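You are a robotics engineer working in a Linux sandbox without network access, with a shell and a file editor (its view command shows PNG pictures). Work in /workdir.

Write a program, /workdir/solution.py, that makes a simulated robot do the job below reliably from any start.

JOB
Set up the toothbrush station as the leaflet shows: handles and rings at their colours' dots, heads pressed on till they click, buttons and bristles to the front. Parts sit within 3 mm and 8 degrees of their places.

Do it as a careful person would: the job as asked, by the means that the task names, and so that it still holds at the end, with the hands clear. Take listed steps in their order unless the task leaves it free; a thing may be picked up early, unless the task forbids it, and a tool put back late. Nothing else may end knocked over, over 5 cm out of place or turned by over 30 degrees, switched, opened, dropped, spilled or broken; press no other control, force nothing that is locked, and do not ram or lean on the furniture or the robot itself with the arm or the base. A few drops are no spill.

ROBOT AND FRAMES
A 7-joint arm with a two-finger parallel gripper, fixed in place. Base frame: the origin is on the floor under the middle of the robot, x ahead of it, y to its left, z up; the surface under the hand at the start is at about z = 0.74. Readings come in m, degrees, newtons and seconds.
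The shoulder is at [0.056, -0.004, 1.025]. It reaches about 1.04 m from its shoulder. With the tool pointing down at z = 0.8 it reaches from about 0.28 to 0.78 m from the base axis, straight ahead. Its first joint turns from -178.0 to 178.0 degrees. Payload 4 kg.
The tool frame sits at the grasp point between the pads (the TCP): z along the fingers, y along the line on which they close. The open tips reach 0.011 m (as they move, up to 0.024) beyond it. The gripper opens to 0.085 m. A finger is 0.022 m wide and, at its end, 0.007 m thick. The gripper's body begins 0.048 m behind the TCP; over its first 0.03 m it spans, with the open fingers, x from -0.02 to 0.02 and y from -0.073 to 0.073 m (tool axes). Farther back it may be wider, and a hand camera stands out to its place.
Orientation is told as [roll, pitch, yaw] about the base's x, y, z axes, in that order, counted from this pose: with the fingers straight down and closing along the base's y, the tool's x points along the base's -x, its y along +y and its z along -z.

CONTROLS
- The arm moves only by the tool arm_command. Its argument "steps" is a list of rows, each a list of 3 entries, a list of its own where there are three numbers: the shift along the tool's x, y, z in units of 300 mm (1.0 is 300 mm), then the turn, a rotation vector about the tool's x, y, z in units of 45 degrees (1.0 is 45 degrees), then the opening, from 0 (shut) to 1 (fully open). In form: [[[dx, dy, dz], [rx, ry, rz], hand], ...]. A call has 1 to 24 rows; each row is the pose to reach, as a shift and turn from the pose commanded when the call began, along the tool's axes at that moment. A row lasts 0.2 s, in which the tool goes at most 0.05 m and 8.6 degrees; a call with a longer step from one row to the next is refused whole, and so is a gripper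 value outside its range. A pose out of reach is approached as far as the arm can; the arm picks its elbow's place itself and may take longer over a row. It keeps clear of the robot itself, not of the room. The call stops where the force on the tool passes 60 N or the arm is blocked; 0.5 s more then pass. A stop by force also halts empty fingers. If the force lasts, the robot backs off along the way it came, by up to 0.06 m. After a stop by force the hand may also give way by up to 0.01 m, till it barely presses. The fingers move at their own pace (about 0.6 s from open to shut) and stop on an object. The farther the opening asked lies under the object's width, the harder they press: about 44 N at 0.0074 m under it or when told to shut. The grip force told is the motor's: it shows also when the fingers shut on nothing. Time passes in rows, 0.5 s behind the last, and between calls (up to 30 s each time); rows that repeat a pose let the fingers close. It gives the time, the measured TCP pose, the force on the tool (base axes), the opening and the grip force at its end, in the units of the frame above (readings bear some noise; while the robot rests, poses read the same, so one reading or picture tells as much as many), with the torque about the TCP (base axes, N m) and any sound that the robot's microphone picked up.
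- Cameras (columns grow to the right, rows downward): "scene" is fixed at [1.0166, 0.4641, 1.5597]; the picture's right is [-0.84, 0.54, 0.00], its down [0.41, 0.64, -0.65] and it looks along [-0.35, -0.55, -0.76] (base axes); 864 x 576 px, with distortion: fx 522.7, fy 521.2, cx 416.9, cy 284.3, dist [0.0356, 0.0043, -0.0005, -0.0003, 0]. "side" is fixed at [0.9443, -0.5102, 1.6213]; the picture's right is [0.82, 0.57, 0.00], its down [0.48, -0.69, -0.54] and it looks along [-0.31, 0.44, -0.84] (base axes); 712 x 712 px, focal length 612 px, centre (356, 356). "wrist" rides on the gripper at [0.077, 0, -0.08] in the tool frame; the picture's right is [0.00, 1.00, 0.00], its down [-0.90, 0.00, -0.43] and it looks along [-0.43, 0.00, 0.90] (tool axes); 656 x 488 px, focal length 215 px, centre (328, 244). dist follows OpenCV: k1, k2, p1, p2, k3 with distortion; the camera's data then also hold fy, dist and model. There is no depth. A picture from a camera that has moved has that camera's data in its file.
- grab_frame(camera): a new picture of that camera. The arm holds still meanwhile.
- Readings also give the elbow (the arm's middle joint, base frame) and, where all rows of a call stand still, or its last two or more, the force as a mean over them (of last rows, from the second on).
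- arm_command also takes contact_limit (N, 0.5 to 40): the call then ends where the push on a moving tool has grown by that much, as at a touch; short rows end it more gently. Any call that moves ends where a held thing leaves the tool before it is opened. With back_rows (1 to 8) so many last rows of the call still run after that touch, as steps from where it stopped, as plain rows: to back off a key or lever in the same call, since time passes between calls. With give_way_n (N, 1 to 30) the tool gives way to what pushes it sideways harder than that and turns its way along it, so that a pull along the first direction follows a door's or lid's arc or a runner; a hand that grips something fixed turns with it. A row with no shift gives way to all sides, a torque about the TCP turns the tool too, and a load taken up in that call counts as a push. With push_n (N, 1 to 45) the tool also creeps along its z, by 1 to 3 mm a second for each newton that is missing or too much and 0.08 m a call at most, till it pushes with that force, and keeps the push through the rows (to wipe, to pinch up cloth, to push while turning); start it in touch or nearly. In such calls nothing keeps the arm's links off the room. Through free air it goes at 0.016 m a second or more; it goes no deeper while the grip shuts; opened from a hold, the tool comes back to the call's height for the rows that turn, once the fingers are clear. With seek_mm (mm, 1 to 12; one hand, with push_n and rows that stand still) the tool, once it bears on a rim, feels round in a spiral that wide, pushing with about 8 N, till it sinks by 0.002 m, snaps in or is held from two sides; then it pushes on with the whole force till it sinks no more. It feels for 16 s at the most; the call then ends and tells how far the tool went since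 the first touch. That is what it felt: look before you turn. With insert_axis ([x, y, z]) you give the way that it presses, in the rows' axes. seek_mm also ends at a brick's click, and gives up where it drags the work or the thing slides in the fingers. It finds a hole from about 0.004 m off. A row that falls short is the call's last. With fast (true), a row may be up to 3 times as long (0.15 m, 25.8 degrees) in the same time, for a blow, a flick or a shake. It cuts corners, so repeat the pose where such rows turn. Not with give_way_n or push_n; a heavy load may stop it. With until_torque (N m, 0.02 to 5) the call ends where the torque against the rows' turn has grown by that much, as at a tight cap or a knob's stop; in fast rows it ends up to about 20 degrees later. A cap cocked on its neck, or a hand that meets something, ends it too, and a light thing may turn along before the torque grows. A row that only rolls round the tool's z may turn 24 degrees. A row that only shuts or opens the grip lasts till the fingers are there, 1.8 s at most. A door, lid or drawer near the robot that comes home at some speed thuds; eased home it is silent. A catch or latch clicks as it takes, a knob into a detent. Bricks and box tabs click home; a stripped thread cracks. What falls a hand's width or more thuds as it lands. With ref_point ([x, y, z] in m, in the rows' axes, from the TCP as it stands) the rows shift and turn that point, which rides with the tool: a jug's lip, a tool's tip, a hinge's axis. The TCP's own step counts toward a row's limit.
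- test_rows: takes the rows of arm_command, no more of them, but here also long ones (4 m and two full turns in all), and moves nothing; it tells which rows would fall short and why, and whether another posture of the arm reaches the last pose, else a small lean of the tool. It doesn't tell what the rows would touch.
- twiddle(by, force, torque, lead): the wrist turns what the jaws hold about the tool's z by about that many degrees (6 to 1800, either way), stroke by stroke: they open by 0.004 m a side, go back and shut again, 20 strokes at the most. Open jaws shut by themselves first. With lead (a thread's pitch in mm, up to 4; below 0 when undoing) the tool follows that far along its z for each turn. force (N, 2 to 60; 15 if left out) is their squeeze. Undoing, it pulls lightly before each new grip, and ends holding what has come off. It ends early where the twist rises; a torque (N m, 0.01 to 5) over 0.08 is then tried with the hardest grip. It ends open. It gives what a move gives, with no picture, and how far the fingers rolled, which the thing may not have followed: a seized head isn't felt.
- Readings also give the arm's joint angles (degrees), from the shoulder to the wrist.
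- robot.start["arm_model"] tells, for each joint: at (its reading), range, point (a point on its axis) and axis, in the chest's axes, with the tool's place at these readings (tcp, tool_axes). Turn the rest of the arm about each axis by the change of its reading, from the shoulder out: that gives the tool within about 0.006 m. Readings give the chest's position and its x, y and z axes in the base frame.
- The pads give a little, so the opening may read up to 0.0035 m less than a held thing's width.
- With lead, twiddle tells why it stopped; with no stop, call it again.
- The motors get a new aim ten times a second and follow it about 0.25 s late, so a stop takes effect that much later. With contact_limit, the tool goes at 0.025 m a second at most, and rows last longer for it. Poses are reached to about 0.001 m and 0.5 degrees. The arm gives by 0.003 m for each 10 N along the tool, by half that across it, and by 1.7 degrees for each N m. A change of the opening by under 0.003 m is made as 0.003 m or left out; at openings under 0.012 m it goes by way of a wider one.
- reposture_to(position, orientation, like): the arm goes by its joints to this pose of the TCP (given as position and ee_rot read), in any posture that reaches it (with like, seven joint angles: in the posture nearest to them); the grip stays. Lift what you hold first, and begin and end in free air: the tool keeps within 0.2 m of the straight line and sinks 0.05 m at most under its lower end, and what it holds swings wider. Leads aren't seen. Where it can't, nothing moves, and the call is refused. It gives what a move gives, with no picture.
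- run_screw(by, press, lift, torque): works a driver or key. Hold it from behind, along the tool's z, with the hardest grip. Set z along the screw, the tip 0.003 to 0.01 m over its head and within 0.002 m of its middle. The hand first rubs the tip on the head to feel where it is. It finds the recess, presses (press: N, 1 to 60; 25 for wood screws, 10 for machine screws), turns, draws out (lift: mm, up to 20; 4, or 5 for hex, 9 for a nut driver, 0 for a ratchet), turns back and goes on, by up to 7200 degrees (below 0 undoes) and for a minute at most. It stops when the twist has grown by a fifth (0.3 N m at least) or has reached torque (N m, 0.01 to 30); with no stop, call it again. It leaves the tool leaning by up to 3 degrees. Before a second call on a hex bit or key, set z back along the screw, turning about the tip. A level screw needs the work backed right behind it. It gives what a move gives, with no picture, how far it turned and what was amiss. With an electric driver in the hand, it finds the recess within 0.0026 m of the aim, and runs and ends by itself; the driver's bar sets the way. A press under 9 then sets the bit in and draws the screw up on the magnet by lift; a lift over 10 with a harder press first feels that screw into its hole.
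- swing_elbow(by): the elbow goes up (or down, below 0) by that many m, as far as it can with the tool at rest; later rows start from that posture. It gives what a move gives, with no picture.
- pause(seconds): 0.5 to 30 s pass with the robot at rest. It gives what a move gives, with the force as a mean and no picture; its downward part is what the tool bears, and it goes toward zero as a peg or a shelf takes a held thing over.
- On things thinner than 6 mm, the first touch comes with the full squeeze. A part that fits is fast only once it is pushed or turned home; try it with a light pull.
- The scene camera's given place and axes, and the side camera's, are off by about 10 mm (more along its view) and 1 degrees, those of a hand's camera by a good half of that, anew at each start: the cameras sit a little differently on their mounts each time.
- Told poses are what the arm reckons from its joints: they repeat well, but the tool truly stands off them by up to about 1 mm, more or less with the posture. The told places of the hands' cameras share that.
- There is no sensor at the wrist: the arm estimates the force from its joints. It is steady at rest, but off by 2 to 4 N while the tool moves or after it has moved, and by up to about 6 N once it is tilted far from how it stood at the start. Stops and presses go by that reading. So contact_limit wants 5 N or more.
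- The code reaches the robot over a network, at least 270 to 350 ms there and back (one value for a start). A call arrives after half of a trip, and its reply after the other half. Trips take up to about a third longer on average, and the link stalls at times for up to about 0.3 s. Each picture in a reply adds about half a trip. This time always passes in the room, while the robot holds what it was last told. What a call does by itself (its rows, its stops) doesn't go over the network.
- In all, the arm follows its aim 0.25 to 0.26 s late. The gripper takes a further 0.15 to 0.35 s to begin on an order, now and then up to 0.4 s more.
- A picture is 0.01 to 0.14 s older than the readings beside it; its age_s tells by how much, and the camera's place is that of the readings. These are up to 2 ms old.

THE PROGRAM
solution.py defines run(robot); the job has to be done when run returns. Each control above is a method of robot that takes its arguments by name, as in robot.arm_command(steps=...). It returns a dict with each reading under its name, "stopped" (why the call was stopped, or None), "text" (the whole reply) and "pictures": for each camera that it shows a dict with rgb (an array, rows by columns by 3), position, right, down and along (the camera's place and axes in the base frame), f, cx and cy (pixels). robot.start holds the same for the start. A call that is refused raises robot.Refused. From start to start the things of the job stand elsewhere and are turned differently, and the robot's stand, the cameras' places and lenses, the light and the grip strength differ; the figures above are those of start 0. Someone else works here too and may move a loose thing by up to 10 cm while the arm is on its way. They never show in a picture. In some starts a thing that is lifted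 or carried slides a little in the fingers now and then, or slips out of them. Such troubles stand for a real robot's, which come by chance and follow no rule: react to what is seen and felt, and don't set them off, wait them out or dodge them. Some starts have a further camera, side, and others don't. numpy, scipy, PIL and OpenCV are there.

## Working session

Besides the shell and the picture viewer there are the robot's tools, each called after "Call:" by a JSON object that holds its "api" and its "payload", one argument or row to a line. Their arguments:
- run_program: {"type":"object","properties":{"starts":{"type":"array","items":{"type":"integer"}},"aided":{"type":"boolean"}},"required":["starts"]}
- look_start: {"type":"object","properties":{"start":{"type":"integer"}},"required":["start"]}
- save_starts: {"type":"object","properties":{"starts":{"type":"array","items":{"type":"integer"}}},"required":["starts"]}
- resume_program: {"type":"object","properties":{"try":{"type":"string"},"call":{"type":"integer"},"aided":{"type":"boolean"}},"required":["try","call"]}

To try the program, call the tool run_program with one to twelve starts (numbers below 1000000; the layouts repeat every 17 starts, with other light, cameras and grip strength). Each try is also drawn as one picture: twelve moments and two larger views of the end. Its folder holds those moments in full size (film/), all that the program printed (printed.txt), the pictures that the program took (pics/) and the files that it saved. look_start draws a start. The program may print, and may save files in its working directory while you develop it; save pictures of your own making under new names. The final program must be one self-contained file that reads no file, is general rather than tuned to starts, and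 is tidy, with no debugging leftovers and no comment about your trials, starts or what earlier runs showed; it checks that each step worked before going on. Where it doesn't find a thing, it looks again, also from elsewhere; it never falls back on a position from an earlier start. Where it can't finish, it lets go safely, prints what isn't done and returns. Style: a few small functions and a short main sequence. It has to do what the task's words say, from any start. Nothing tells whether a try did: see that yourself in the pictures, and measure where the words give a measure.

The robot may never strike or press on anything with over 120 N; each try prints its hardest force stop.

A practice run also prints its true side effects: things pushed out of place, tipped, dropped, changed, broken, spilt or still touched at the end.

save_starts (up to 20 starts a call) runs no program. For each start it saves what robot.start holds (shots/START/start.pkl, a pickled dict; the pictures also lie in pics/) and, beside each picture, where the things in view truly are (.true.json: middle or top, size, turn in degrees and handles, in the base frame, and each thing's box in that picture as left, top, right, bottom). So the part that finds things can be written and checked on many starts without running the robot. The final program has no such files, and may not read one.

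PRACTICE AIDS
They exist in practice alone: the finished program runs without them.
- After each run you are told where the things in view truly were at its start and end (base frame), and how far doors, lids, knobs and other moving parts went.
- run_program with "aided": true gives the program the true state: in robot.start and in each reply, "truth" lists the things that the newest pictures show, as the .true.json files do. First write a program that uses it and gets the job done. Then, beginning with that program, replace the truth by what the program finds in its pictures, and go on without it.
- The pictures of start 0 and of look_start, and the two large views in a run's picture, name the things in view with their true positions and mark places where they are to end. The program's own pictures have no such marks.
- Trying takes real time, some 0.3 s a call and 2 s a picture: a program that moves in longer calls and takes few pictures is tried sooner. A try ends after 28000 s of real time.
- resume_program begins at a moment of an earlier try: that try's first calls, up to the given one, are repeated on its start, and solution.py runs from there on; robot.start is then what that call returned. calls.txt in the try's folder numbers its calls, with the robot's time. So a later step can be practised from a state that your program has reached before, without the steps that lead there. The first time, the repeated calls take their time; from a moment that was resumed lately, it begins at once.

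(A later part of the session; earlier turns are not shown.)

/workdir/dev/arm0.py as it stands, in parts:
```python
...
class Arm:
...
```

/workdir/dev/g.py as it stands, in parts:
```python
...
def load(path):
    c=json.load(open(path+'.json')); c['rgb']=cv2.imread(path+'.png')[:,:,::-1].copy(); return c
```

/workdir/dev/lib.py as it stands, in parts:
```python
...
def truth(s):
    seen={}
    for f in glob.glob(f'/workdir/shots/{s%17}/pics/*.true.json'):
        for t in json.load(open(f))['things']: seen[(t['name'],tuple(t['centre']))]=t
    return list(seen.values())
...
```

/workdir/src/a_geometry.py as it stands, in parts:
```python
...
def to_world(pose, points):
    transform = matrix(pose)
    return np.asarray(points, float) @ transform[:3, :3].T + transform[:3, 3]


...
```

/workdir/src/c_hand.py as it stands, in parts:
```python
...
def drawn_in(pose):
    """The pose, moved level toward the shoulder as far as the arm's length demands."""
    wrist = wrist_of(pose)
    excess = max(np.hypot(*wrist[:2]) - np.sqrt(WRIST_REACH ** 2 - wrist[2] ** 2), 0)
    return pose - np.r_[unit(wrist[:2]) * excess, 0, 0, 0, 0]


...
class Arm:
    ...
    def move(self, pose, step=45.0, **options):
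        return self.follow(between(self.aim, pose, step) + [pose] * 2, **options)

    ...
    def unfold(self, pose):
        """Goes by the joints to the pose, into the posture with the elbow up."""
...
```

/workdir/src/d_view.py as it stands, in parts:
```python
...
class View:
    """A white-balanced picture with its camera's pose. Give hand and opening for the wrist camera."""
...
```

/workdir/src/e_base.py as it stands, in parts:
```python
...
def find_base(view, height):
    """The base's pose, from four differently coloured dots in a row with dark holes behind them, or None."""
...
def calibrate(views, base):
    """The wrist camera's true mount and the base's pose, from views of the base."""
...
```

```bash
cd /workdir && cat src/d_view.py src/e_base.py; cat dev/build.sh dev/hook.py dev/lib.py dev/t_base.py
```

```text
# ---------------------------------------------------------------- pictures

class View:
    """A white-balanced picture with its camera's pose. Give hand and opening for the wrist camera."""

    def __init__(self, picture, hand=None, opening=None, mount=np.zeros(6)):
        self.image = balanced(picture["rgb"])
        self.focal = np.array([picture["f"], picture.get("fy", picture["f"])])
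        self.centre = np.array([picture["cx"], picture["cy"]])
        self.lens = np.r_[picture.get("dist", []), np.zeros(5)][:5]
        self.told = np.eye(4)
        self.told[:3, :3] = Rotation.from_matrix(np.c_[picture["right"], picture["down"], picture["along"]]).as_matrix()
        self.told[:3, 3] = np.multiply(picture["position"], 1000)
        self.hand, self.opening, self.maps = None, opening, {}
        if hand is not None:
            self.told[:3, :3] = self.told[:3, :3] @ CAMERA_AXES.T
            self.told[:3, 3] = hand[:3]
            self.hand = pose_of(self.told, hand[5])
        self.set_mount(mount)

    def set_mount(self, mount):
        """Mount is how far the wrist camera truly sits from its nominal place on the hand."""
        self.camera = self.told.copy()
        if self.hand is not None:
            self.camera = self.told @ matrix(mount + np.r_[CAMERA_PLACE, 0, 0, 0])
            self.camera[:3, :3] = self.camera[:3, :3] @ CAMERA_AXES
        self.eye, self.mount = self.camera[:3, 3], mount

    def project(self, points):
        local = (points - self.eye) @ self.camera[:3, :3]
        flat = local[..., :2] / np.maximum(local[..., 2:], 1.0)
        if self.lens.any():
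            k1, k2, p1, p2, k3 = self.lens
            r2, cross = np.minimum((flat ** 2).sum(-1, keepdims=True), 4), flat[..., :1] * flat[..., 1:]
            flat = (flat * (1 + r2 * (k1 + r2 * (k2 + r2 * k3))) + 2 * cross * [p1, p2]
                    + (r2 + 2 * flat ** 2) * [p2, p1])
        return flat * self.focal + self.centre

    def map(self, name):
        """How well each pixel fits a colour or a feature, from 0 to 1."""
        if name not in self.maps:
            self.maps[name] = (self.open_pixels() if name == "open" else colour_map(self.image, name)).astype("f4")
        return self.maps[name]

    def open_pixels(self):
        """The pixels that the hand does not cover."""
        rows, columns = self.image.shape[:2]
        if self.hand is None:
            return np.ones((rows, columns))
        pixels = np.stack(np.meshgrid(np.arange(1.5, columns, 4), np.arange(1.5, rows, 4)), -1)
        rays = unit(np.dstack([(pixels - self.centre) / self.focal, np.ones(pixels.shape[:2])]))
        balls = hand_balls(round(self.opening))
        balls = balls[(balls[:, 2] < 120) & (balls[:, 0] < 50)]
        centres = (to_world(self.hand, balls[:, :3]) - self.eye) @ self.camera[:3, :3]
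        along = rays.astype("f4") @ centres.T.astype("f4")
        hit = (along > 0) & ((centres ** 2).sum(1) - along ** 2 < (balls[:, 3] + 1) ** 2)
        return cv2.resize(1 - hit.any(-1).astype("f4"), (columns, rows))

    def sample(self, name, points):
        return pick_pixels(self.map(name), self.project(points))


def pick_pixels(image, pixels, how=cv2.INTER_LINEAR):
    grid = np.clip(pixels, -50, 5000).astype("f4").reshape(-1, pixels.shape[-2], 2)
    return cv2.remap(image, grid, None, how).reshape(pixels.shape[:-1] + image.shape[2:])


def balanced(rgb):
    """The picture scaled so that its light grey surfaces come out neutral and equally bright."""
    image = cv2.GaussianBlur(np.asarray(rgb, "f4") / 255, (0, 0), 0.6)
    pixels = image[::4, ::4].reshape(-1, 3)
    high = pixels.max(1)
    grey = pixels[(high > 0.6 * np.percentile(high, 95)) & (high - pixels.min(1) < 0.24 * high)]
    return image * (0.7 / np.median(grey, 0)).astype("f4") if len(grey) > 50 else image


HUES = {"teal": (173, 18, 0.20), "pink": (343, 22, 0.13), "blue": (226, 16, 0.18), "yellow": (51, 12, 0.33),
        "orange": (24, 12, 0.56), "green": (132, 22, 0.20), "bristles": (212, 14, 0.17)}


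def colour_map(image, name):
    hue, saturation, value = cv2.split(cv2.cvtColor(image, cv2.COLOR_RGB2HSV))
    if name in HUES:
        middle, spread, least = HUES[name]
        return (ramp(np.abs(wrap(hue - middle)), spread + 3, spread - 3)
                * ramp(saturation, least - 0.04, least + 0.04) * ramp(value, 0.12, 0.2))
    pale = ramp(saturation, 0.26, 0.16) * ramp(value, 0.2, 0.3)
    light = np.log(image.min(2) + 0.03)
    if name == "bump":
        return ramp(cv2.morphologyEx(light, cv2.MORPH_TOPHAT, np.ones((15, 15))), 0.08, 0.25)
    if name == "ridge":
        return pale * ramp(cv2.morphologyEx(light, cv2.MORPH_TOPHAT, np.ones((13, 13))), 0.08, 0.25)
    return pale


def edge_offsets(view, pixels, normals, reach):
    """How far along each normal the clearest nearby edge lies, and whether there is one."""
    steps = np.arange(-reach - 2, reach + 2.01, 0.25)
    strip = pick_pixels(view.image, pixels[:, None] + normals[:, None] * steps[:, None], cv2.INTER_CUBIC)
    slope = np.linalg.norm(gaussian_filter1d(strip, 2.5, axis=1, order=1), axis=2)[:, 6:-6]
    before, middle, after, steps = slope[:, :-2], slope[:, 1:-1], slope[:, 2:], steps[7:-7]
    merit = np.sqrt(middle) * ((middle >= before) & (middle > after)) * np.exp(-0.5 * (steps / reach) ** 2)
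    best = np.arange(len(pixels)), merit.argmax(1)
    shift = 0.125 * (after - before)[best] / ((2 * middle - before - after)[best] + 1e-9)
    clear = (merit[best] > 0) & (middle[best] > 0.004)
    return np.where(clear, steps[best[1]] + shift, 0), clear


def fit_edges(views, values, free, outline, project, reaches):
    """Adjusts the free values until the outline lies on the pictures' edges.

    outline(values, view) gives points and tangents; project(values, view, points) gives their pixels.
    Returns the values and the share of the visible outline that found its edge.
    """
    values, share = np.array(values, float), 0.0
    for reach in reaches:
        slopes, gaps, shown = [], [], 0
        for view in views:
            rows = outline(values, view)
            pixels = project(values, view, rows[:, :3])
            tangents = unit(project(values, view, rows[:, :3] + 0.05 * rows[:, 3:]) - pixels)
            normals = tangents[:, ::-1] * [1, -1]
            offsets, clear = edge_offsets(view, pixels, normals, reach)
            visible = pick_pixels(view.map("open"), pixels) > 0.9
            moved = [project(values + 0.01 * np.eye(len(values))[k], view, rows[:, :3]) for k in free]
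            slopes.append((((np.array(moved) - pixels) * normals).sum(-1).T / 0.01)[clear & visible])
            gaps.append(offsets[clear & visible])
            shown += visible.sum()
        slopes, gaps, step = np.vstack(slopes), np.concatenate(gaps), np.zeros(len(free))
        if len(gaps) < 12:
            return values, 0.0
        for scale in np.geomspace(reach, max(reach / 5, 0.3), 8):
            weighted = slopes.T / (1 + ((gaps - slopes @ step) / scale) ** 2) ** 2
            step = np.linalg.solve(weighted @ slopes + 0.05 * np.eye(len(free)), weighted @ gaps)
        values[list(free)] += step
        share = (np.abs(gaps - slopes @ step) < 0.8).sum() / shown
    return values, share


def level_grid(frame, ahead, across, spacing):
    """A level grid of points over the given x and y ranges of a frame."""
    x, y = np.meshgrid(np.arange(*ahead, spacing), np.arange(*across, spacing), indexing="ij")
    return to_world(frame, np.dstack([x, y, 0 * x]))


def annulus_mean(image, inner, outer, spacing):
    steps = np.arange(-(outer // spacing), outer // spacing + 1) * spacing
    radius = np.hypot(*np.meshgrid(steps, steps))
    kernel = ((radius >= inner) & (radius <= outer)).astype("f4")
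    return cv2.filter2D(image, -1, kernel / kernel.sum())


def sweep(views, grid, marks):
    """Scores each grid point as the foot of a thing with these marks, over all the views.

    A mark is (map, height, inner radius, outer radius, wanted): a level annulus that shows that map or not.
    """
    spacing, score = np.linalg.norm(grid[0, 1] - grid[0, 0]), 1.0
    for name, height, inner, outer, wanted in marks:
        fits, seen = 0.0, 0.0
        for view in views:
            pixels = view.project(grid + [0, 0, height])
            visible = pick_pixels(view.map("open"), pixels)
            fits, seen = fits + visible * pick_pixels(view.map(name), pixels), seen + visible
        share = annulus_mean(fits, inner, outer, spacing) / np.maximum(annulus_mean(seen, inner, outer, spacing), 0.6)
        score = score * (share if wanted else 1 - share)
    return score


def peaks(grid, score, least, gap):
    """The best-scoring grid points, at least gap apart, as (score, point)."""
    found, tops = [], (score >= cv2.dilate(score, np.ones((5, 5)))) & (score > least)
    for value, point in sorted(zip(score[tops], grid[tops]), key=lambda top: -top[0]):
        if all(apart(point, other) > gap for _, other in found):
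            found.append((value, point))
    return found


# ---------------------------------------------------------------- finding the base

def base_outline(values=None, view=None):
    holes = [circle((0, y, 0), 19) for y in SLOTS] + [circle((DOT_AHEAD, y, 0), 7, 20) for y in SLOTS]
    return np.vstack(holes + [circle((x, y, 0), radius) for x, y, radius in FRONT_HOLES.values()])


def find_base(view, height):
    """The base's pose, from four differently coloured dots in a row with dark holes behind them, or None."""
    grid = level_grid(upright([0, 0, height]), (-100, 1000), (-900, 900), 2.5)
    dots = [(colour, point) for colour in COLOURS for _, point in
            peaks(grid, sweep([view], grid, [(colour, 0, 0, 4.5, True), (colour, 0, 12, 18, False)]), 0.5, 15)[:8]]
    best, best_score = None, 0.45
    for first, start in dots:
        for last, end in dots:
            if first != last and 0.85 < apart(start, end) / np.ptp(SLOTS) < 1.15:
                yaw = np.degrees(np.arctan2(start[0] - end[0], end[1] - start[1]))
                pose = upright(to_world(upright((start + end) / 2, yaw), [-DOT_AHEAD, 0, 0]), yaw)
                score = base_likeness(view, pose, apart(start, end) / np.ptp(SLOTS))
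                if score > best_score:
                    best, best_score = pose, score
    return best


def base_likeness(view, pose, scale):
    def brightness(x):
        spots = np.vstack([circle((x, y * scale, 0), 12)[:, :3] for y in SLOTS])
        return np.median(pick_pixels(view.image, view.project(to_world(pose, spots))))

    dots = dot_scores([view], pose, scale)
    grey = view.sample("pale", to_world(pose, line((DOT_AHEAD + 13, -100, 0), (DOT_AHEAD + 13, 100, 0))[:, :3])).mean()
    holes = ramp(brightness(0) / brightness(2 * DOT_AHEAD + 10), 1.0, 0.8)
    return min(dots.max(0).min(), dots.max(1).min()) * grey * holes


def dot_scores(views, pose, scale=1.0):
    """How well each slot's dot (rows) fits each colour (columns)."""
    spots = to_world(pose, [circle((DOT_AHEAD, y * scale, 0), 2.5, 8)[:, :3] for y in SLOTS])
    return np.mean([[view.sample(colour, spots).mean(1) for colour in COLOURS] for view in views], 0).T


def calibrate(views, base):
    """The wrist camera's true mount and the base's pose, from views of the base."""
    def project(values, view, points):
        view.set_mount(values[:6])
        return view.project(to_world(values[6:], points))

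    values, share = fit_edges(views, np.r_[np.zeros(6), base], (0, 1, 2, 3, 4, 5, 6, 7, 8, 11), base_outline,
                              project, (12, 12, 8, 5, 3, 2, 1.5, 1.5))
    for view in views:
        view.set_mount(values[:6])
    return values[:6], values[6:], share


#!/bin/bash
# usage: build.sh final | build.sh [main file]
cd /workdir
if [ "$1" = final ]; then cat src/[a-z]_*.py > solution.py
elif [ -n "$1" ]; then cat src/[a-y]_*.py $1 dev/hook.py > solution.py
else cat src/[a-z]_*.py dev/hook.py > solution.py; fi
python3 -m py_compile solution.py && wc -l solution.py


# ---- dev logging proxy
import pickle as _pickle, traceback as _tb
_run = run
class _Proxy:
    def __init__(s, robot):
        s._r = robot; s.start = robot.start; s.Refused = robot.Refused; s.log = []; s._keep('start', {}, robot.start)
    def _keep(s, name, kw, rep):
        rep = dict(rep)
        if rep.get('pictures'): rep['pictures'] = {c: {k: v for k, v in p.items() if k != 'rgb'} for c, p in rep['pictures'].items()}
        s.log.append((name, kw, rep))
    def __getattr__(s, name):
        def call(**kw):
            rep = getattr(s._r, name)(**kw); s._keep(name, kw, rep); return rep
        return call
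def run(robot):
    p = _Proxy(robot)
    try: _run(p)
    finally: _pickle.dump(p.log, open('log.pkl', 'wb'))
import glob,sys,os,pickle,json
exec(compile(''.join(open(f).read() for f in sorted(glob.glob('/workdir/src/[a-y]_*.py'))),'SRC','exec'))
def truth(s):
    seen={}
    for f in glob.glob(f'/workdir/shots/{s%17}/pics/*.true.json'):
        for t in json.load(open(f))['things']: seen[(t['name'],tuple(t['centre']))]=t
    return list(seen.values())
def calls(run):
    log=pickle.load(open(f'{run}/log.pkl','rb'))
    pics={c:sorted(glob.glob(f'{run}/pics/*_{c}.png')) for c in ('scene','side','wrist')}
    n={c:0 for c in pics}
    for name,kw,rep in log:
        for c,p in (rep.get('pictures') or {}).items():
            if n[c]<len(pics[c]): p['file']=pics[c][n[c]]
            n[c]+=1
    return log
def rgb(p):
    p=dict(p); p['rgb']=cv2.imread(p['file'])[:,:,::-1].copy(); return p
def wrist_views(run,mount=np.zeros(6),only=None):
    out=[];last=None
    for name,kw,rep in calls(run):
        if 'position' in rep: last=rep
        if name=='grab_frame' and 'wrist' in rep['pictures']:
            if only is not None and len(out) not in only: out.append(None); continue
            r,p,y=last['ee_rot']; hand=np.r_[np.multiply(last['position'],1000),-r,-p,wrap(y-180)]
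            out.append(View(rgb(rep['pictures']['wrist']),hand,last['grip_width']*1000,mount))
    return out
from lib import *
import time
for s in range(17):
    st=pickle.load(open(f'../shots/{s}/start.pkl','rb')); o=[]
    for c in ('scene','side'):
        t=time.time(); b=find_base(View(st['pictures'][c]),768); o.append(None if b is None else b[[0,1,5]].round(1))
    print(s,*o,round(time.time()-t,2))
```

View /workdir/start0/pics/000_scene.png

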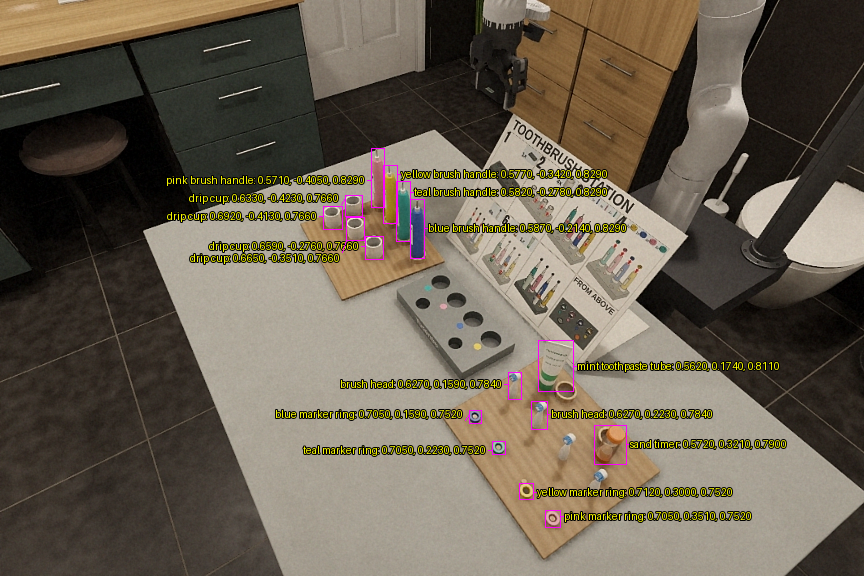

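View /workdir/start0/pics/000_side.png

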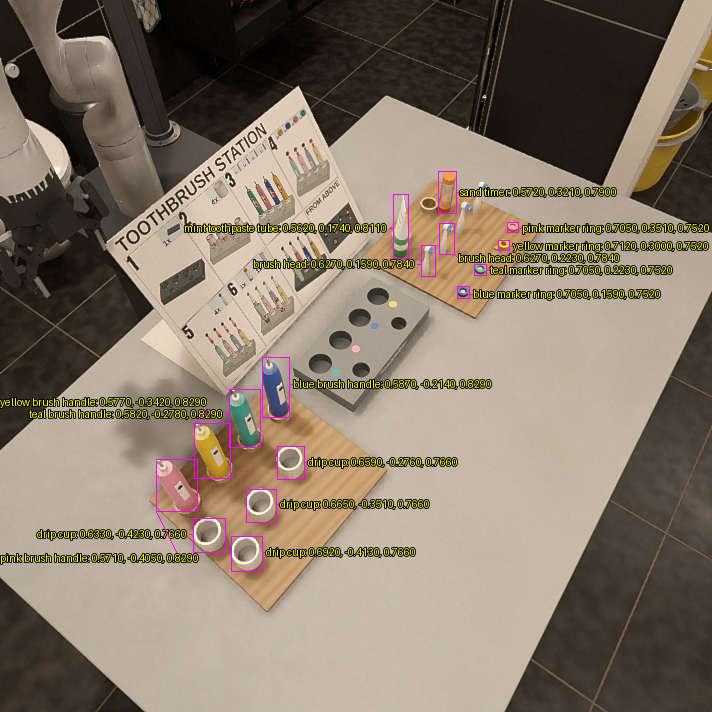

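```bash
cd /workdir && cat solution.py; ls runs/004_start14 runs/004_start14/pics; ls v; cd dev; python3 t_base.py; python3 -c "
from lib import *
for s in (0,1,14):
    print(s)
    for t in sorted(truth(s),key=lambda t:t['name']): print('  ',t)
"
```

```text
import numpy as np, time
from scipy.spatial.transform import Rotation as Rot
DOWN=np.diag([-1.,1.,-1.])
def rot(roll,pitch,yaw): return Rot.from_euler('xyz',[roll,pitch,yaw],degrees=True).as_matrix()@DOWN
class Arm:
    def __init__(s,robot):
        s.robot=robot; s.last=robot.start
        s.p=np.array(s.last['position']); s.R=rot(*s.last['ee_rot']); s.hand=1.0
    def rows(s,p,R,step=0.045,turn=8.0):
        d=s.R.T@(np.array(p)-s.p); w=Rot.from_matrix(s.R.T@R).as_rotvec(degrees=True)
        n=int(max(1,np.ceil(np.linalg.norm(d)/step),np.ceil(np.linalg.norm(w)/turn)))
        return [[(d*k/n/0.3).tolist(),(w*k/n/45).tolist(),s.hand] for k in range(1,n+1)]
    def go(s,p,R=None,step=0.045,**kw):
        R=s.R if R is None else R
        rows=s.rows(p,R,step)
        t=time.time()
        s.last=s.robot.arm_command(steps=rows,**kw)
        s.p=np.array(p,float); s.R=R
        print('go',np.round(p,4),len(rows),'->',s.last['position'],s.last['ee_rot'],s.last['joint angles'],s.last['force'],s.last['stopped'],s.last['time'],list(s.last.get('pictures',{})))
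        return s.last
    def grip(s,w):
        s.hand=w/0.085
        s.last=s.robot.arm_command(steps=[[[0,0,0],[0,0,0],s.hand]])
        print('grip',w,s.last['grip_width'],s.last['grip_force'],s.last['time'])
import pickle
def run(robot):
    a=Arm(robot); log=[]
    def shot(tag,cams=('wrist',)):
        r=robot.pause(seconds=0.5)
        for c in cams:
            p=robot.grab_frame(camera=c)['pictures'][c]
            log.append((tag,c,p,r['position'],r['ee_rot'],r['joint angles'],r['grip_width']))
    def settle():
        for k in range(3):
            r=robot.pause(seconds=0.5); print('   ',r['time'],r['position'],r['ee_rot'],r['force'])
    a.go([0.60,-0.05,1.06],rot(0,0,90)); settle()
    a.go([0.65,-0.0,1.0],rot(0,0,179)); settle()
    for d in ([0.0003,0,0],[0.0003,0,0],[-0.0003,0,0],[0,0.0005,0],[0,0,-0.01],[0,0,-0.01]):
        a.go(a.p+d); settle()
    for yaw,pitch,z in [(180,0,1.0),(180,0,0.88),(180,25,0.88),(180,-15,0.9),(90,0,0.95),(90,20,0.95),(180,0,0.96),(270,0,0.95),(270,20,0.95),(180,0,0.96)]:
        a.go([0.62,0.03,z],rot(0,pitch,yaw)); shot('base')
    for yaw in (180,135,90,225,270):
        a.go([0.72,-0.10,0.85],rot(0,0,yaw)); shot('hand',('scene','side'))
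    a.grip(0.03); shot('hand',('scene','side','wrist'))
    a.go([0.72,-0.10,0.85],rot(0,0,225)); shot('hand',('scene','side'))
    a.grip(0.0); shot('hand',('scene','side','wrist'))
    a.grip(0.085)
    a.go([0.65,0.0,1.0],rot(0,0,180))
    a.go([0.562,0.292,0.95]); shot('tube')
    a.go([0.562,0.292,0.90],rot(0,-20,180)); shot('tube')
    a.go([0.562,0.292,0.92],rot(0,0,120)); shot('tube')
    a.go([0.562,0.292,0.90],rot(0,-25,120)); shot('tube')
    a.go([0.562,0.292,0.92],rot(0,0,210)); shot('tube')
    a.go([0.562,0.292,0.90],rot(0,-15,210)); shot('tube')
    a.go([0.545,0.355,0.92],rot(0,0,270)); shot('timer')
    a.go([0.545,0.365,0.85],rot(0,-20,270)); shot('timer')
    a.go([0.545,0.355,1.0],rot(0,0,180))
    pickle.dump(log,open('log.pkl','wb'))
runs/004_start14:
calls.txt
film
film.png
log.pkl
pics
printed.txt
solution.py

runs/004_start14/pics:
000_scene.json
000_scene.png
000_side.json
000_side.png
000_wrist.json
000_wrist.png
044_wrist.json
044_wrist.png
047_wrist.json
047_wrist.png
051_wrist.json
051_wrist.png
055_wrist.json
055_wrist.png
059_wrist.json
059_wrist.png
062_wrist.json
062_wrist.png
066_wrist.json
066_wrist.png
070_wrist.json
070_wrist.png
073_wrist.json
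073_wrist.png
077_wrist.json
077_wrist.png
081_scene.json
081_scene.png
082_side.json
082_side.png
085_scene.json
085_scene.png
086_side.json
086_side.png
089_scene.json
089_scene.png
090_side.json
090_side.png
094_scene.json
094_scene.png
095_side.json
095_side.png
098_scene.json
098_scene.png
099_side.json
099_side.png
102_scene.json
102_scene.png
103_side.json
103_side.png
104_wrist.json
104_wrist.png
107_scene.json
107_scene.png
108_side.json
108_side.png
111_scene.json
111_scene.png
112_side.json
112_side.png
113_wrist.json
113_wrist.png
119_wrist.json
119_wrist.png
122_wrist.json
122_wrist.png
126_wrist.json
126_wrist.png
129_wrist.json
129_wrist.png
133_wrist.json
133_wrist.png
136_wrist.json
136_wrist.png
140_wrist.json
140_wrist.png
143_wrist.json
143_wrist.png
a.png
all.txt
b.png
m0.png
m1.png
m2.png
0 [605.3  -9.5  -0.9] [592.8 -22.   -0.8] 0.27
1 [536.5 -47.5   0. ] [545.3 -30.8  -0.9] 0.25
2 [599.  -17.5   0. ] [590.3 -27.   -0.8] 0.28
3 [541.5  19.1   1.7] [582.8  24.5   0.8] 0.29
4 [542.8  54.5   0.9] [542.8  64.2  -0.9] 0.27
5 [537.8 -79.2   0.9] [546.5 -81.2   0. ] 0.28
6 [597.8 -77.   -0.8] [586.5 -75.    0. ] 0.26
7 [601.5   0.    0. ] [604.  -43.8   0. ] 0.25
8 [604.  -43.4   1.7] [599.  -42.5   0. ] 0.28
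9 [556.5 108.8   0. ] [526.5 138.8   0. ] 0.31
10 [594.  -25.3  -1.7] [587.8 -19.5  -0.8] 0.27
11 [554.  -92.5   0. ] [536.5 -76.2   0. ] 0.33
12 [ 465.6 -375.6  -45. ] [ 465.8 -376.6  -45.6] 0.28
13 [522.8 -83.3  -0.9] [544.  -86.2   0. ] 0.28
14 [604.1  15.6  -3.4] [589.   12.5   0. ] 0.31
15 [594.  -96.2   0. ] [587.8 -81.7   0.9] 0.29
16 [629.   32.8   1.8] [592.8  18.   -0.8] 0.27
0
   {'name': 'blue brush handle', 'centre': [0.587, -0.214, 0.829], 'size': [0.029, 0.029, 0.162], 'yaw': 85.0, 'tilt': 0, 'foot_top_z': [0.748, 0.91], 'box': [410, 199, 424, 258]}
   {'name': 'blue marker ring', 'centre': [0.705, 0.159, 0.752], 'size': [0.02, 0.019, 0.008], 'yaw': 90.0, 'tilt': 0, 'foot_top_z': [0.748, 0.756], 'box': [469, 410, 481, 423]}
   {'name': 'brush head', 'centre': [0.627, 0.159, 0.784], 'size': [0.014, 0.018, 0.073], 'yaw': 90.0, 'tilt': 0, 'foot_top_z': [0.748, 0.821], 'box': [508, 372, 521, 399]}
   {'name': 'brush head', 'centre': [0.627, 0.223, 0.784], 'size': [0.014, 0.018, 0.073], 'yaw': 90.0, 'tilt': 0, 'foot_top_z': [0.748, 0.821], 'box': [531, 401, 547, 429]}
   {'name': 'drip cup', 'centre': [0.633, -0.423, 0.766], 'size': [0.037, 0.036, 0.036], 'yaw': -92.0, 'tilt': 0, 'foot_top_z': [0.748, 0.784], 'box': [345, 195, 362, 216]}
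   {'name': 'drip cup', 'centre': [0.692, -0.413, 0.766], 'size': [0.037, 0.036, 0.036], 'yaw': 24.0, 'tilt': 0, 'foot_top_z': [0.748, 0.784], 'box': [323, 206, 342, 229]}
   {'name': 'drip cup', 'centre': [0.659, -0.276, 0.766], 'size': [0.037, 0.036, 0.036], 'yaw': -177.0, 'tilt': 0, 'foot_top_z': [0.748, 0.784], 'box': [365, 236, 383, 259]}
   {'name': 'drip cup', 'centre': [0.665, -0.351, 0.766], 'size': [0.037, 0.036, 0.036], 'yaw': -8.0, 'tilt': 0, 'foot_top_z': [0.748, 0.784], 'box': [346, 217, 364, 240]}
   {'name': 'mint toothpaste tube', 'centre': [0.562, 0.174, 0.811], 'size': [0.042, 0.027, 0.127], 'yaw': 128.0, 'tilt': 0, 'foot_top_z': [0.748, 0.875], 'box': [538, 340, 573, 391]}
   {'name': 'pink brush handle', 'centre': [0.571, -0.405, 0.829], 'size': [0.029, 0.029, 0.162], 'yaw': 85.0, 'tilt': 0, 'foot_top_z': [0.748, 0.91], 'box': [371, 148, 384, 207]}
   {'name': 'pink marker ring', 'centre': [0.705, 0.351, 0.752], 'size': [0.02, 0.019, 0.008], 'yaw': 90.0, 'tilt': 0, 'foot_top_z': [0.748, 0.756], 'box': [545, 510, 560, 527]}
   {'name': 'sand timer', 'centre': [0.572, 0.321, 0.79], 'size': [0.025, 0.025, 0.085], 'yaw': 134.0, 'tilt': 0, 'foot_top_z': [0.748, 0.833], 'box': [594, 425, 626, 464]}
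   {'name': 'teal brush handle', 'centre': [0.582, -0.278, 0.829], 'size': [0.029, 0.029, 0.162], 'yaw': 85.0, 'tilt': 0, 'foot_top_z': [0.748, 0.91], 'box': [396, 181, 410, 241]}
   {'name': 'teal marker ring', 'centre': [0.705, 0.223, 0.752], 'size': [0.02, 0.019, 0.008], 'yaw': 90.0, 'tilt': 0, 'foot_top_z': [0.748, 0.756], 'box': [492, 441, 505, 454]}
   {'name': 'yellow brush handle', 'centre': [0.577, -0.342, 0.829], 'size': [0.029, 0.029, 0.162], 'yaw': 85.0, 'tilt': 0, 'foot_top_z': [0.748, 0.91], 'box': [383, 165, 397, 223]}
   {'name': 'yellow marker ring', 'centre': [0.712, 0.3, 0.752], 'size': [0.02, 0.019, 0.008], 'yaw': -65.0, 'tilt': 0, 'foot_top_z': [0.748, 0.756], 'box': [519, 483, 533, 499]}
1
   {'name': 'blue brush handle', 'centre': [0.51, -0.219, 0.829], 'size': [0.029, 0.029, 0.162], 'yaw': 90.0, 'tilt': 0, 'foot_top_z': [0.748, 0.91], 'box': [387, 179, 403, 253]}
   {'name': 'blue marker ring', 'centre': [0.655, 0.159, 0.752], 'size': [0.02, 0.019, 0.008], 'yaw': 90.0, 'tilt': 0, 'foot_top_z': [0.748, 0.756], 'box': [459, 394, 473, 408]}
   {'name': 'brush head', 'centre': [0.577, 0.159, 0.784], 'size': [0.014, 0.018, 0.073], 'yaw': 90.0, 'tilt': 0, 'foot_top_z': [0.748, 0.821], 'box': [500, 342, 514, 382]}
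   {'name': 'brush head', 'centre': [0.577, 0.223, 0.784], 'size': [0.014, 0.018, 0.073], 'yaw': 90.0, 'tilt': 0, 'foot_top_z': [0.748, 0.821], 'box': [532, 368, 547, 408]}
   {'name': 'drip cup', 'centre': [0.603, -0.42, 0.766], 'size': [0.037, 0.036, 0.036], 'yaw': -172.0, 'tilt': 0, 'foot_top_z': [0.748, 0.784], 'box': [293, 207, 313, 230]}
   {'name': 'drip cup', 'centre': [0.689, -0.41, 0.766], 'size': [0.037, 0.036, 0.036], 'yaw': 90.0, 'tilt': 0, 'foot_top_z': [0.748, 0.784], 'box': [257, 221, 278, 246]}
   {'name': 'drip cup', 'centre': [0.64, -0.213, 0.766], 'size': [0.037, 0.036, 0.036], 'yaw': 19.0, 'tilt': 0, 'foot_top_z': [0.748, 0.784], 'box': [329, 257, 351, 284]}
   {'name': 'drip cup', 'centre': [0.578, -0.353, 0.766], 'size': [0.037, 0.036, 0.036], 'yaw': -83.0, 'tilt': 0, 'foot_top_z': [0.748, 0.784], 'box': [320, 217, 340, 240]}
   {'name': 'mint toothpaste tube', 'centre': [0.471, 0.276, 0.811], 'size': [0.042, 0.027, 0.127], 'yaw': 27.0, 'tilt': 0, 'foot_top_z': [0.748, 0.875], 'box': [603, 320, 634, 400]}
   {'name': 'pink brush handle', 'centre': [0.51, -0.411, 0.829], 'size': [0.029, 0.029, 0.162], 'yaw': 90.0, 'tilt': 0, 'foot_top_z': [0.748, 0.91], 'box': [333, 145, 351, 212]}
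   {'name': 'pink marker ring', 'centre': [0.655, 0.351, 0.752], 'size': [0.02, 0.019, 0.008], 'yaw': 90.0, 'tilt': 0, 'foot_top_z': [0.748, 0.756], 'box': [558, 485, 577, 503]}
   {'name': 'sand timer', 'centre': [0.535, 0.286, 0.79], 'size': [0.025, 0.025, 0.085], 'yaw': 107.0, 'tilt': 0, 'foot_top_z': [0.748, 0.833], 'box': [580, 370, 609, 425]}
   {'name': 'teal brush handle', 'centre': [0.51, -0.283, 0.829], 'size': [0.029, 0.029, 0.162], 'yaw': 90.0, 'tilt': 0, 'foot_top_z': [0.748, 0.91], 'box': [368, 167, 384, 239]}
   {'name': 'teal marker ring', 'centre': [0.655, 0.223, 0.752], 'size': [0.02, 0.019, 0.008], 'yaw': 90.0, 'tilt': 0, 'foot_top_z': [0.748, 0.756], 'box': [489, 421, 504, 436]}
   {'name': 'yellow brush handle', 'centre': [0.51, -0.347, 0.829], 'size': [0.029, 0.029, 0.162], 'yaw': 90.0, 'tilt': 0, 'foot_top_z': [0.748, 0.91], 'box': [350, 155, 367, 225]}
   {'name': 'yellow marker ring', 'centre': [0.655, 0.287, 0.752], 'size': [0.02, 0.019, 0.008], 'yaw': 90.0, 'tilt': 0, 'foot_top_z': [0.748, 0.756], 'box': [522, 452, 538, 468]}
14
   {'name': 'blue brush handle', 'centre': [0.56, -0.169, 0.829], 'size': [0.029, 0.029, 0.162], 'yaw': 90.0, 'tilt': 0, 'foot_top_z': [0.748, 0.91], 'box': [290, 273, 316, 354]}
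   {'name': 'blue marker ring', 'centre': [0.705, 0.209, 0.752], 'size': [0.02, 0.019, 0.008], 'yaw': 90.0, 'tilt': 0, 'foot_top_z': [0.748, 0.756], 'box': [541, 290, 554, 301]}
   {'name': 'brush head', 'centre': [0.627, 0.209, 0.784], 'size': [0.014, 0.018, 0.073], 'yaw': 90.0, 'tilt': 0, 'foot_top_z': [0.748, 0.821], 'box': [508, 239, 525, 275]}
   {'name': 'brush head', 'centre': [0.627, 0.273, 0.784], 'size': [0.014, 0.018, 0.073], 'yaw': 90.0, 'tilt': 0, 'foot_top_z': [0.748, 0.821], 'box': [533, 225, 550, 261]}
   {'name': 'drip cup', 'centre': [0.622, -0.306, 0.766], 'size': [0.037, 0.036, 0.036], 'yaw': -1.0, 'tilt': 0, 'foot_top_z': [0.748, 0.784], 'box': [228, 400, 260, 439]}
   {'name': 'drip cup', 'centre': [0.731, -0.355, 0.766], 'size': [0.037, 0.036, 0.036], 'yaw': 9.0, 'tilt': 0, 'foot_top_z': [0.748, 0.784], 'box': [234, 478, 270, 521]}
   {'name': 'drip cup', 'centre': [0.622, -0.167, 0.766], 'size': [0.037, 0.036, 0.036], 'yaw': 93.0, 'tilt': 0, 'foot_top_z': [0.748, 0.784], 'box': [317, 351, 345, 386]}
   {'name': 'drip cup', 'centre': [0.727, -0.195, 0.766], 'size': [0.037, 0.036, 0.036], 'yaw': -12.0, 'tilt': 0, 'foot_top_z': [0.748, 0.784], 'box': [343, 407, 373, 446]}
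   {'name': 'mint toothpaste tube', 'centre': [0.562, 0.292, 0.811], 'size': [0.042, 0.027, 0.127], 'yaw': 120.0, 'tilt': 0, 'foot_top_z': [0.748, 0.875], 'box': [512, 172, 532, 240]}
   {'name': 'pink brush handle', 'centre': [0.56, -0.361, 0.829], 'size': [0.029, 0.029, 0.162], 'yaw': 90.0, 'tilt': 0, 'foot_top_z': [0.748, 0.91], 'box': [154, 338, 198, 423]}
   {'name': 'pink marker ring', 'centre': [0.721, 0.413, 0.752], 'size': [0.02, 0.019, 0.008], 'yaw': 162.0, 'tilt': 0, 'foot_top_z': [0.748, 0.756], 'box': [624, 247, 637, 257]}
   {'name': 'sand timer', 'centre': [0.545, 0.355, 0.79], 'size': [0.025, 0.025, 0.085], 'yaw': 90.0, 'tilt': 0, 'foot_top_z': [0.748, 0.833], 'box': [530, 179, 549, 218]}
   {'name': 'teal brush handle', 'centre': [0.56, -0.233, 0.829], 'size': [0.029, 0.029, 0.162], 'yaw': 90.0, 'tilt': 0, 'foot_top_z': [0.748, 0.91], 'box': [249, 293, 279, 376]}
   {'name': 'teal marker ring', 'centre': [0.705, 0.273, 0.752], 'size': [0.02, 0.019, 0.008], 'yaw': 90.0, 'tilt': 0, 'foot_top_z': [0.748, 0.756], 'box': [566, 274, 579, 285]}
   {'name': 'yellow brush handle', 'centre': [0.56, -0.297, 0.829], 'size': [0.029, 0.029, 0.162], 'yaw': 90.0, 'tilt': 0, 'foot_top_z': [0.748, 0.91], 'box': [203, 315, 240, 399]}
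   {'name': 'yellow marker ring', 'centre': [0.705, 0.337, 0.752], 'size': [0.02, 0.019, 0.008], 'yaw': 90.0, 'tilt': 0, 'foot_top_z': [0.748, 0.756], 'box': [590, 259, 603, 270]}
```

```bash
cd /workdir/dev && python3 -c "
from lib import *
for s in range(17):
    st=pickle.load(open(f'../shots/{s}/start.pkl','rb'))
    print(s,st['position'],st['ee_rot'],st['joint angles'],st['chest position'],st['grip_width'],list(st['pictures']), min(t['foot_top_z'][0] for t in truth(s)))
print(st.keys()); print(st['arm_model']); print(st['text'])
"
```

```text
0 [0.3519, -0.2959, 1.0248] [0.0, 0.0, 0.0] [-44.5, 16.0, 1.5, 91.6, -0.4, 72.4, -134.0] [-0.0001, -0.0, 1.0249] 0.0853 ['scene', 'wrist', 'side'] 0.748
1 [0.5269, -0.1313, 1.0263] [0.0, 0.0, 0.0] [10.4, 28.5, 43.1, 78.9, -19.4, 80.0, -147.4] [0.0001, 0.0001, 1.0248] 0.0851 ['scene', 'wrist', 'side'] 0.748
2 [0.3369, 0.278, 1.0652] [0.0, 0.1, 0.0] [42.6, 11.7, -2.9, 89.8, 0.6, 78.6, 134.5] [-0.0003, 0.0001, 1.0248] 0.0853 ['scene', 'wrist', 'side'] 0.748
3 [0.3254, 0.3245, 1.063] [0.0, 0.0, 0.0] [48.9, 15.2, -2.1, 85.5, 0.6, 79.2, 128.8] [0.0001, -0.0, 1.0247] 0.0851 ['scene', 'wrist', 'side'] 0.748
4 [0.4269, -0.0975, 1.0828] [0.0, 0.0, 0.0] [44.0, 32.4, 98.0, 91.0, -32.1, 93.4, -126.7] [-0.0, 0.0002, 1.0246] 0.0852 ['scene', 'wrist', 'side'] 0.748
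5 [0.421, 0.0207, 1.0902] [0.1, 0.0, 0.0] [121.8, -35.1, 78.8, 92.6, 34.4, 94.2, 137.4] [0.0001, 0.0, 1.0248] 0.0853 ['scene', 'wrist', 'side'] 0.748
6 [0.3939, 0.2375, 1.0868] [0.0, 0.0, 0.0] [18.0, 14.9, -23.1, 82.9, 5.8, 83.3, 138.9] [-0.0001, 0.0, 1.0249] 0.0851 ['scene', 'wrist', 'side'] 0.748
7 [0.4797, 0.2573, 1.0039] [0.1, -0.1, 0.0] [18.1, 28.6, -21.6, 78.7, 10.5, 74.6, 139.9] [0.0, 0.0003, 1.0247] 0.0852 ['scene', 'wrist', 'side'] 0.748
8 [0.4498, 0.2963, 1.0371] [0.0, 0.0, -0.1] [31.4, 25.9, -9.3, 74.9, 4.1, 79.5, 139.4] [-0.0001, -0.0001, 1.0247] 0.0851 ['scene', 'wrist', 'side'] 0.748
9 [0.4853, 0.098, 1.0733] [0.0, -0.1, 0.0] [-24.6, 28.1, -61.4, 79.4, 24.5, 86.6, 144.8] [-0.0001, 0.0, 1.0247] 0.0851 ['scene', 'wrist', 'side'] 0.748
10 [0.5375, -0.1108, 1.0197] [0.0, 0.0, 0.0] [12.5, 29.6, 42.9, 78.6, -20.0, 79.4, -149.7] [-0.0, 0.0001, 1.0249] 0.0853 ['scene', 'wrist', 'side'] 0.748
11 [0.3369, 0.2628, 1.0181] [0.0, 0.0, 0.0] [37.3, 12.2, -7.3, 98.1, 1.7, 69.8, 134.9] [0.0001, 0.0001, 1.0247] 0.0851 ['scene', 'wrist', 'side'] 0.748
12 [0.2052, -0.4114, 1.0694] [0.0, 0.0, 0.0] [-70.6, 17.3, 0.1, 81.3, 0.0, 81.3, -109.2] [-0.0, -0.0001, 1.0247] 0.0851 ['scene', 'wrist', 'side'] 0.748
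13 [0.3035, -0.3453, 0.9949] [0.0, -0.1, 0.0] [-55.1, 18.3, 0.0, 94.2, -0.1, 67.5, -124.9] [0.0001, 0.0001, 1.0247] 0.0852 ['scene', 'wrist', 'side'] 0.748
14 [0.5316, -0.1119, 1.0222] [0.0, 0.0, 0.0] [10.1, 27.8, 38.3, 79.4, -17.1, 78.7, -151.7] [0.0001, 0.0001, 1.0246] 0.0853 ['scene', 'wrist', 'side'] 0.748
15 [0.4634, -0.2839, 1.0229] [-0.1, -0.1, 0.0] [-18.5, 27.3, 27.4, 77.3, -12.5, 78.2, -134.2] [-0.0, 0.0001, 1.0249] 0.0853 ['scene', 'wrist', 'side'] 0.748
16 [0.5355, -0.0122, 1.0118] [0.1, -0.2, -0.1] [-35.6, 36.7, -61.2, 80.5, 32.0, 81.1, 154.6] [0.0001, 0.0001, 1.0249] 0.0852 ['scene', 'wrist', 'side'] 0.748
dict_keys(['stopped', 'text', 'time', 'position', 'ee_rot', 'force', 'ft_torque', 'grip_width', 'grip_force', 'joint angles', 'elbow', 'chest position', 'chest axes', 'pictures', 'arm_model'])
{'at': [-35.63, 36.71, -61.19, 80.48, 31.99, 81.09, 154.61], 'range': [[-175.0, 175.0], [-126.0, 126.0], [-175.0, 175.0], [2.0, 145.0], [-175.0, 175.0], [-117.0, 117.0], [-175.0, 175.0]], 'point': [[0.06, 0.0, -0.1284], [0.0569, -0.0044, 0.0], [0.1554, -0.0828, 0.1687], [0.2557, -0.151, 0.3406], [0.4401, -0.0578, 0.3124], [0.5347, -0.0128, 0.2964], [0.5351, -0.0124, 0.1289]], 'axis': [[0.0, 0.0, 1.0], [0.5826, 0.8128, 0.0], [-0.4858, 0.3483, -0.8017], [-0.2901, 0.8009, 0.5238], [-0.8935, -0.4227, 0.1515], [-0.4276, 0.9039, 0.0001], [-0.003, -0.0015, 1.0]], 'slides': [False, False, False, False, False, False, False], 'tcp': [0.5355, -0.0122, -0.0131], 'tool_axes': [[-1.0, 0.0013, -0.003], [0.0013, 1.0, 0.0015], [0.003, 0.0015, -1.0]]}
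time: 0.0
position: [0.5355, -0.0122, 1.0118]
ee_rot: [0.1, -0.2, -0.1]
force: [0.0, 0.0, 0.0]
ft_torque: [0.0, 0.0, 0.0]
grip_width: 0.0852
grip_force: 0.1
joint angles: [-35.6, 36.7, -61.2, 80.5, 32.0, 81.1, 154.6]
elbow: [0.2558, -0.151, 1.3649]
chest position: [0.0001, 0.0001, 1.0249]
chest axes: [[1.0, 0.0, 0.0], [0.0, 1.0, 0.0], [0.0, 0.0, 1.0]]
```

```bash
cd /workdir && cat > dev/main_survey.py <<'EOF'
def look(arm, pose, mount=np.zeros(6)):
    arm.move(pose)
    print('look', pose.round(), (arm.pose - pose).round(1), arm.reply['joint angles'], arm.reply['elbow'], arm.reply['time'], arm.reply['stopped'])
    return View(arm.robot.grab_frame(camera="wrist")["pictures"]["wrist"], arm.pose, arm.width, mount)

def at(base, x, y, z, pitch=0.0, yaw=0.0):
    return drawn_in(np.r_[to_world(base, [x, y, z]), 0, pitch, base[5] + yaw])

def run(robot):
    arm = Arm(robot)
    base = find_base(View(robot.start["pictures"]["scene"]), TABLE_HEIGHT + BASE_HEIGHT)
    print('coarse', base)
    arm.move(drawn_in(np.r_[arm.aim[:2], 1190, arm.aim[3:]]))
    arm.unfold(at(base, 0, 0, 400))
    print(arm.reply['text'])
    views = [look(arm, at(base, 20, 0, 190))]
    base = find_base(views[0], base[2])
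    print('wrist', base)
    for spot in [(0, 0, 190, 15, 80), (0, 0, 190, 0, 30), (0, 0, 190, 15, -80), (0, 0, 190, 0, -30), (10, 0, 100, 0, 0), (40, 0, 110, -18, 0), (20, 0, 120, 22, 0)]:
        views.append(look(arm, at(base, *spot)))
    mount, base, share = calibrate(views, base)
    print('calib', mount.round(2), base.round(2), share)
    arm.move(at(base, 20, 0, 200))
    for y, x in [(-150, 130), (-260, 130), (-400, 130), (-400, 10), (-260, 10), (0, 60), (150, 130), (260, 130), (400, 130), (400, 10), (260, 10)]:
        look(arm, at(base, x, y, 200), mount)
EOF
dev/build.sh dev/main_survey.py
```

```text
493 solution.py
```

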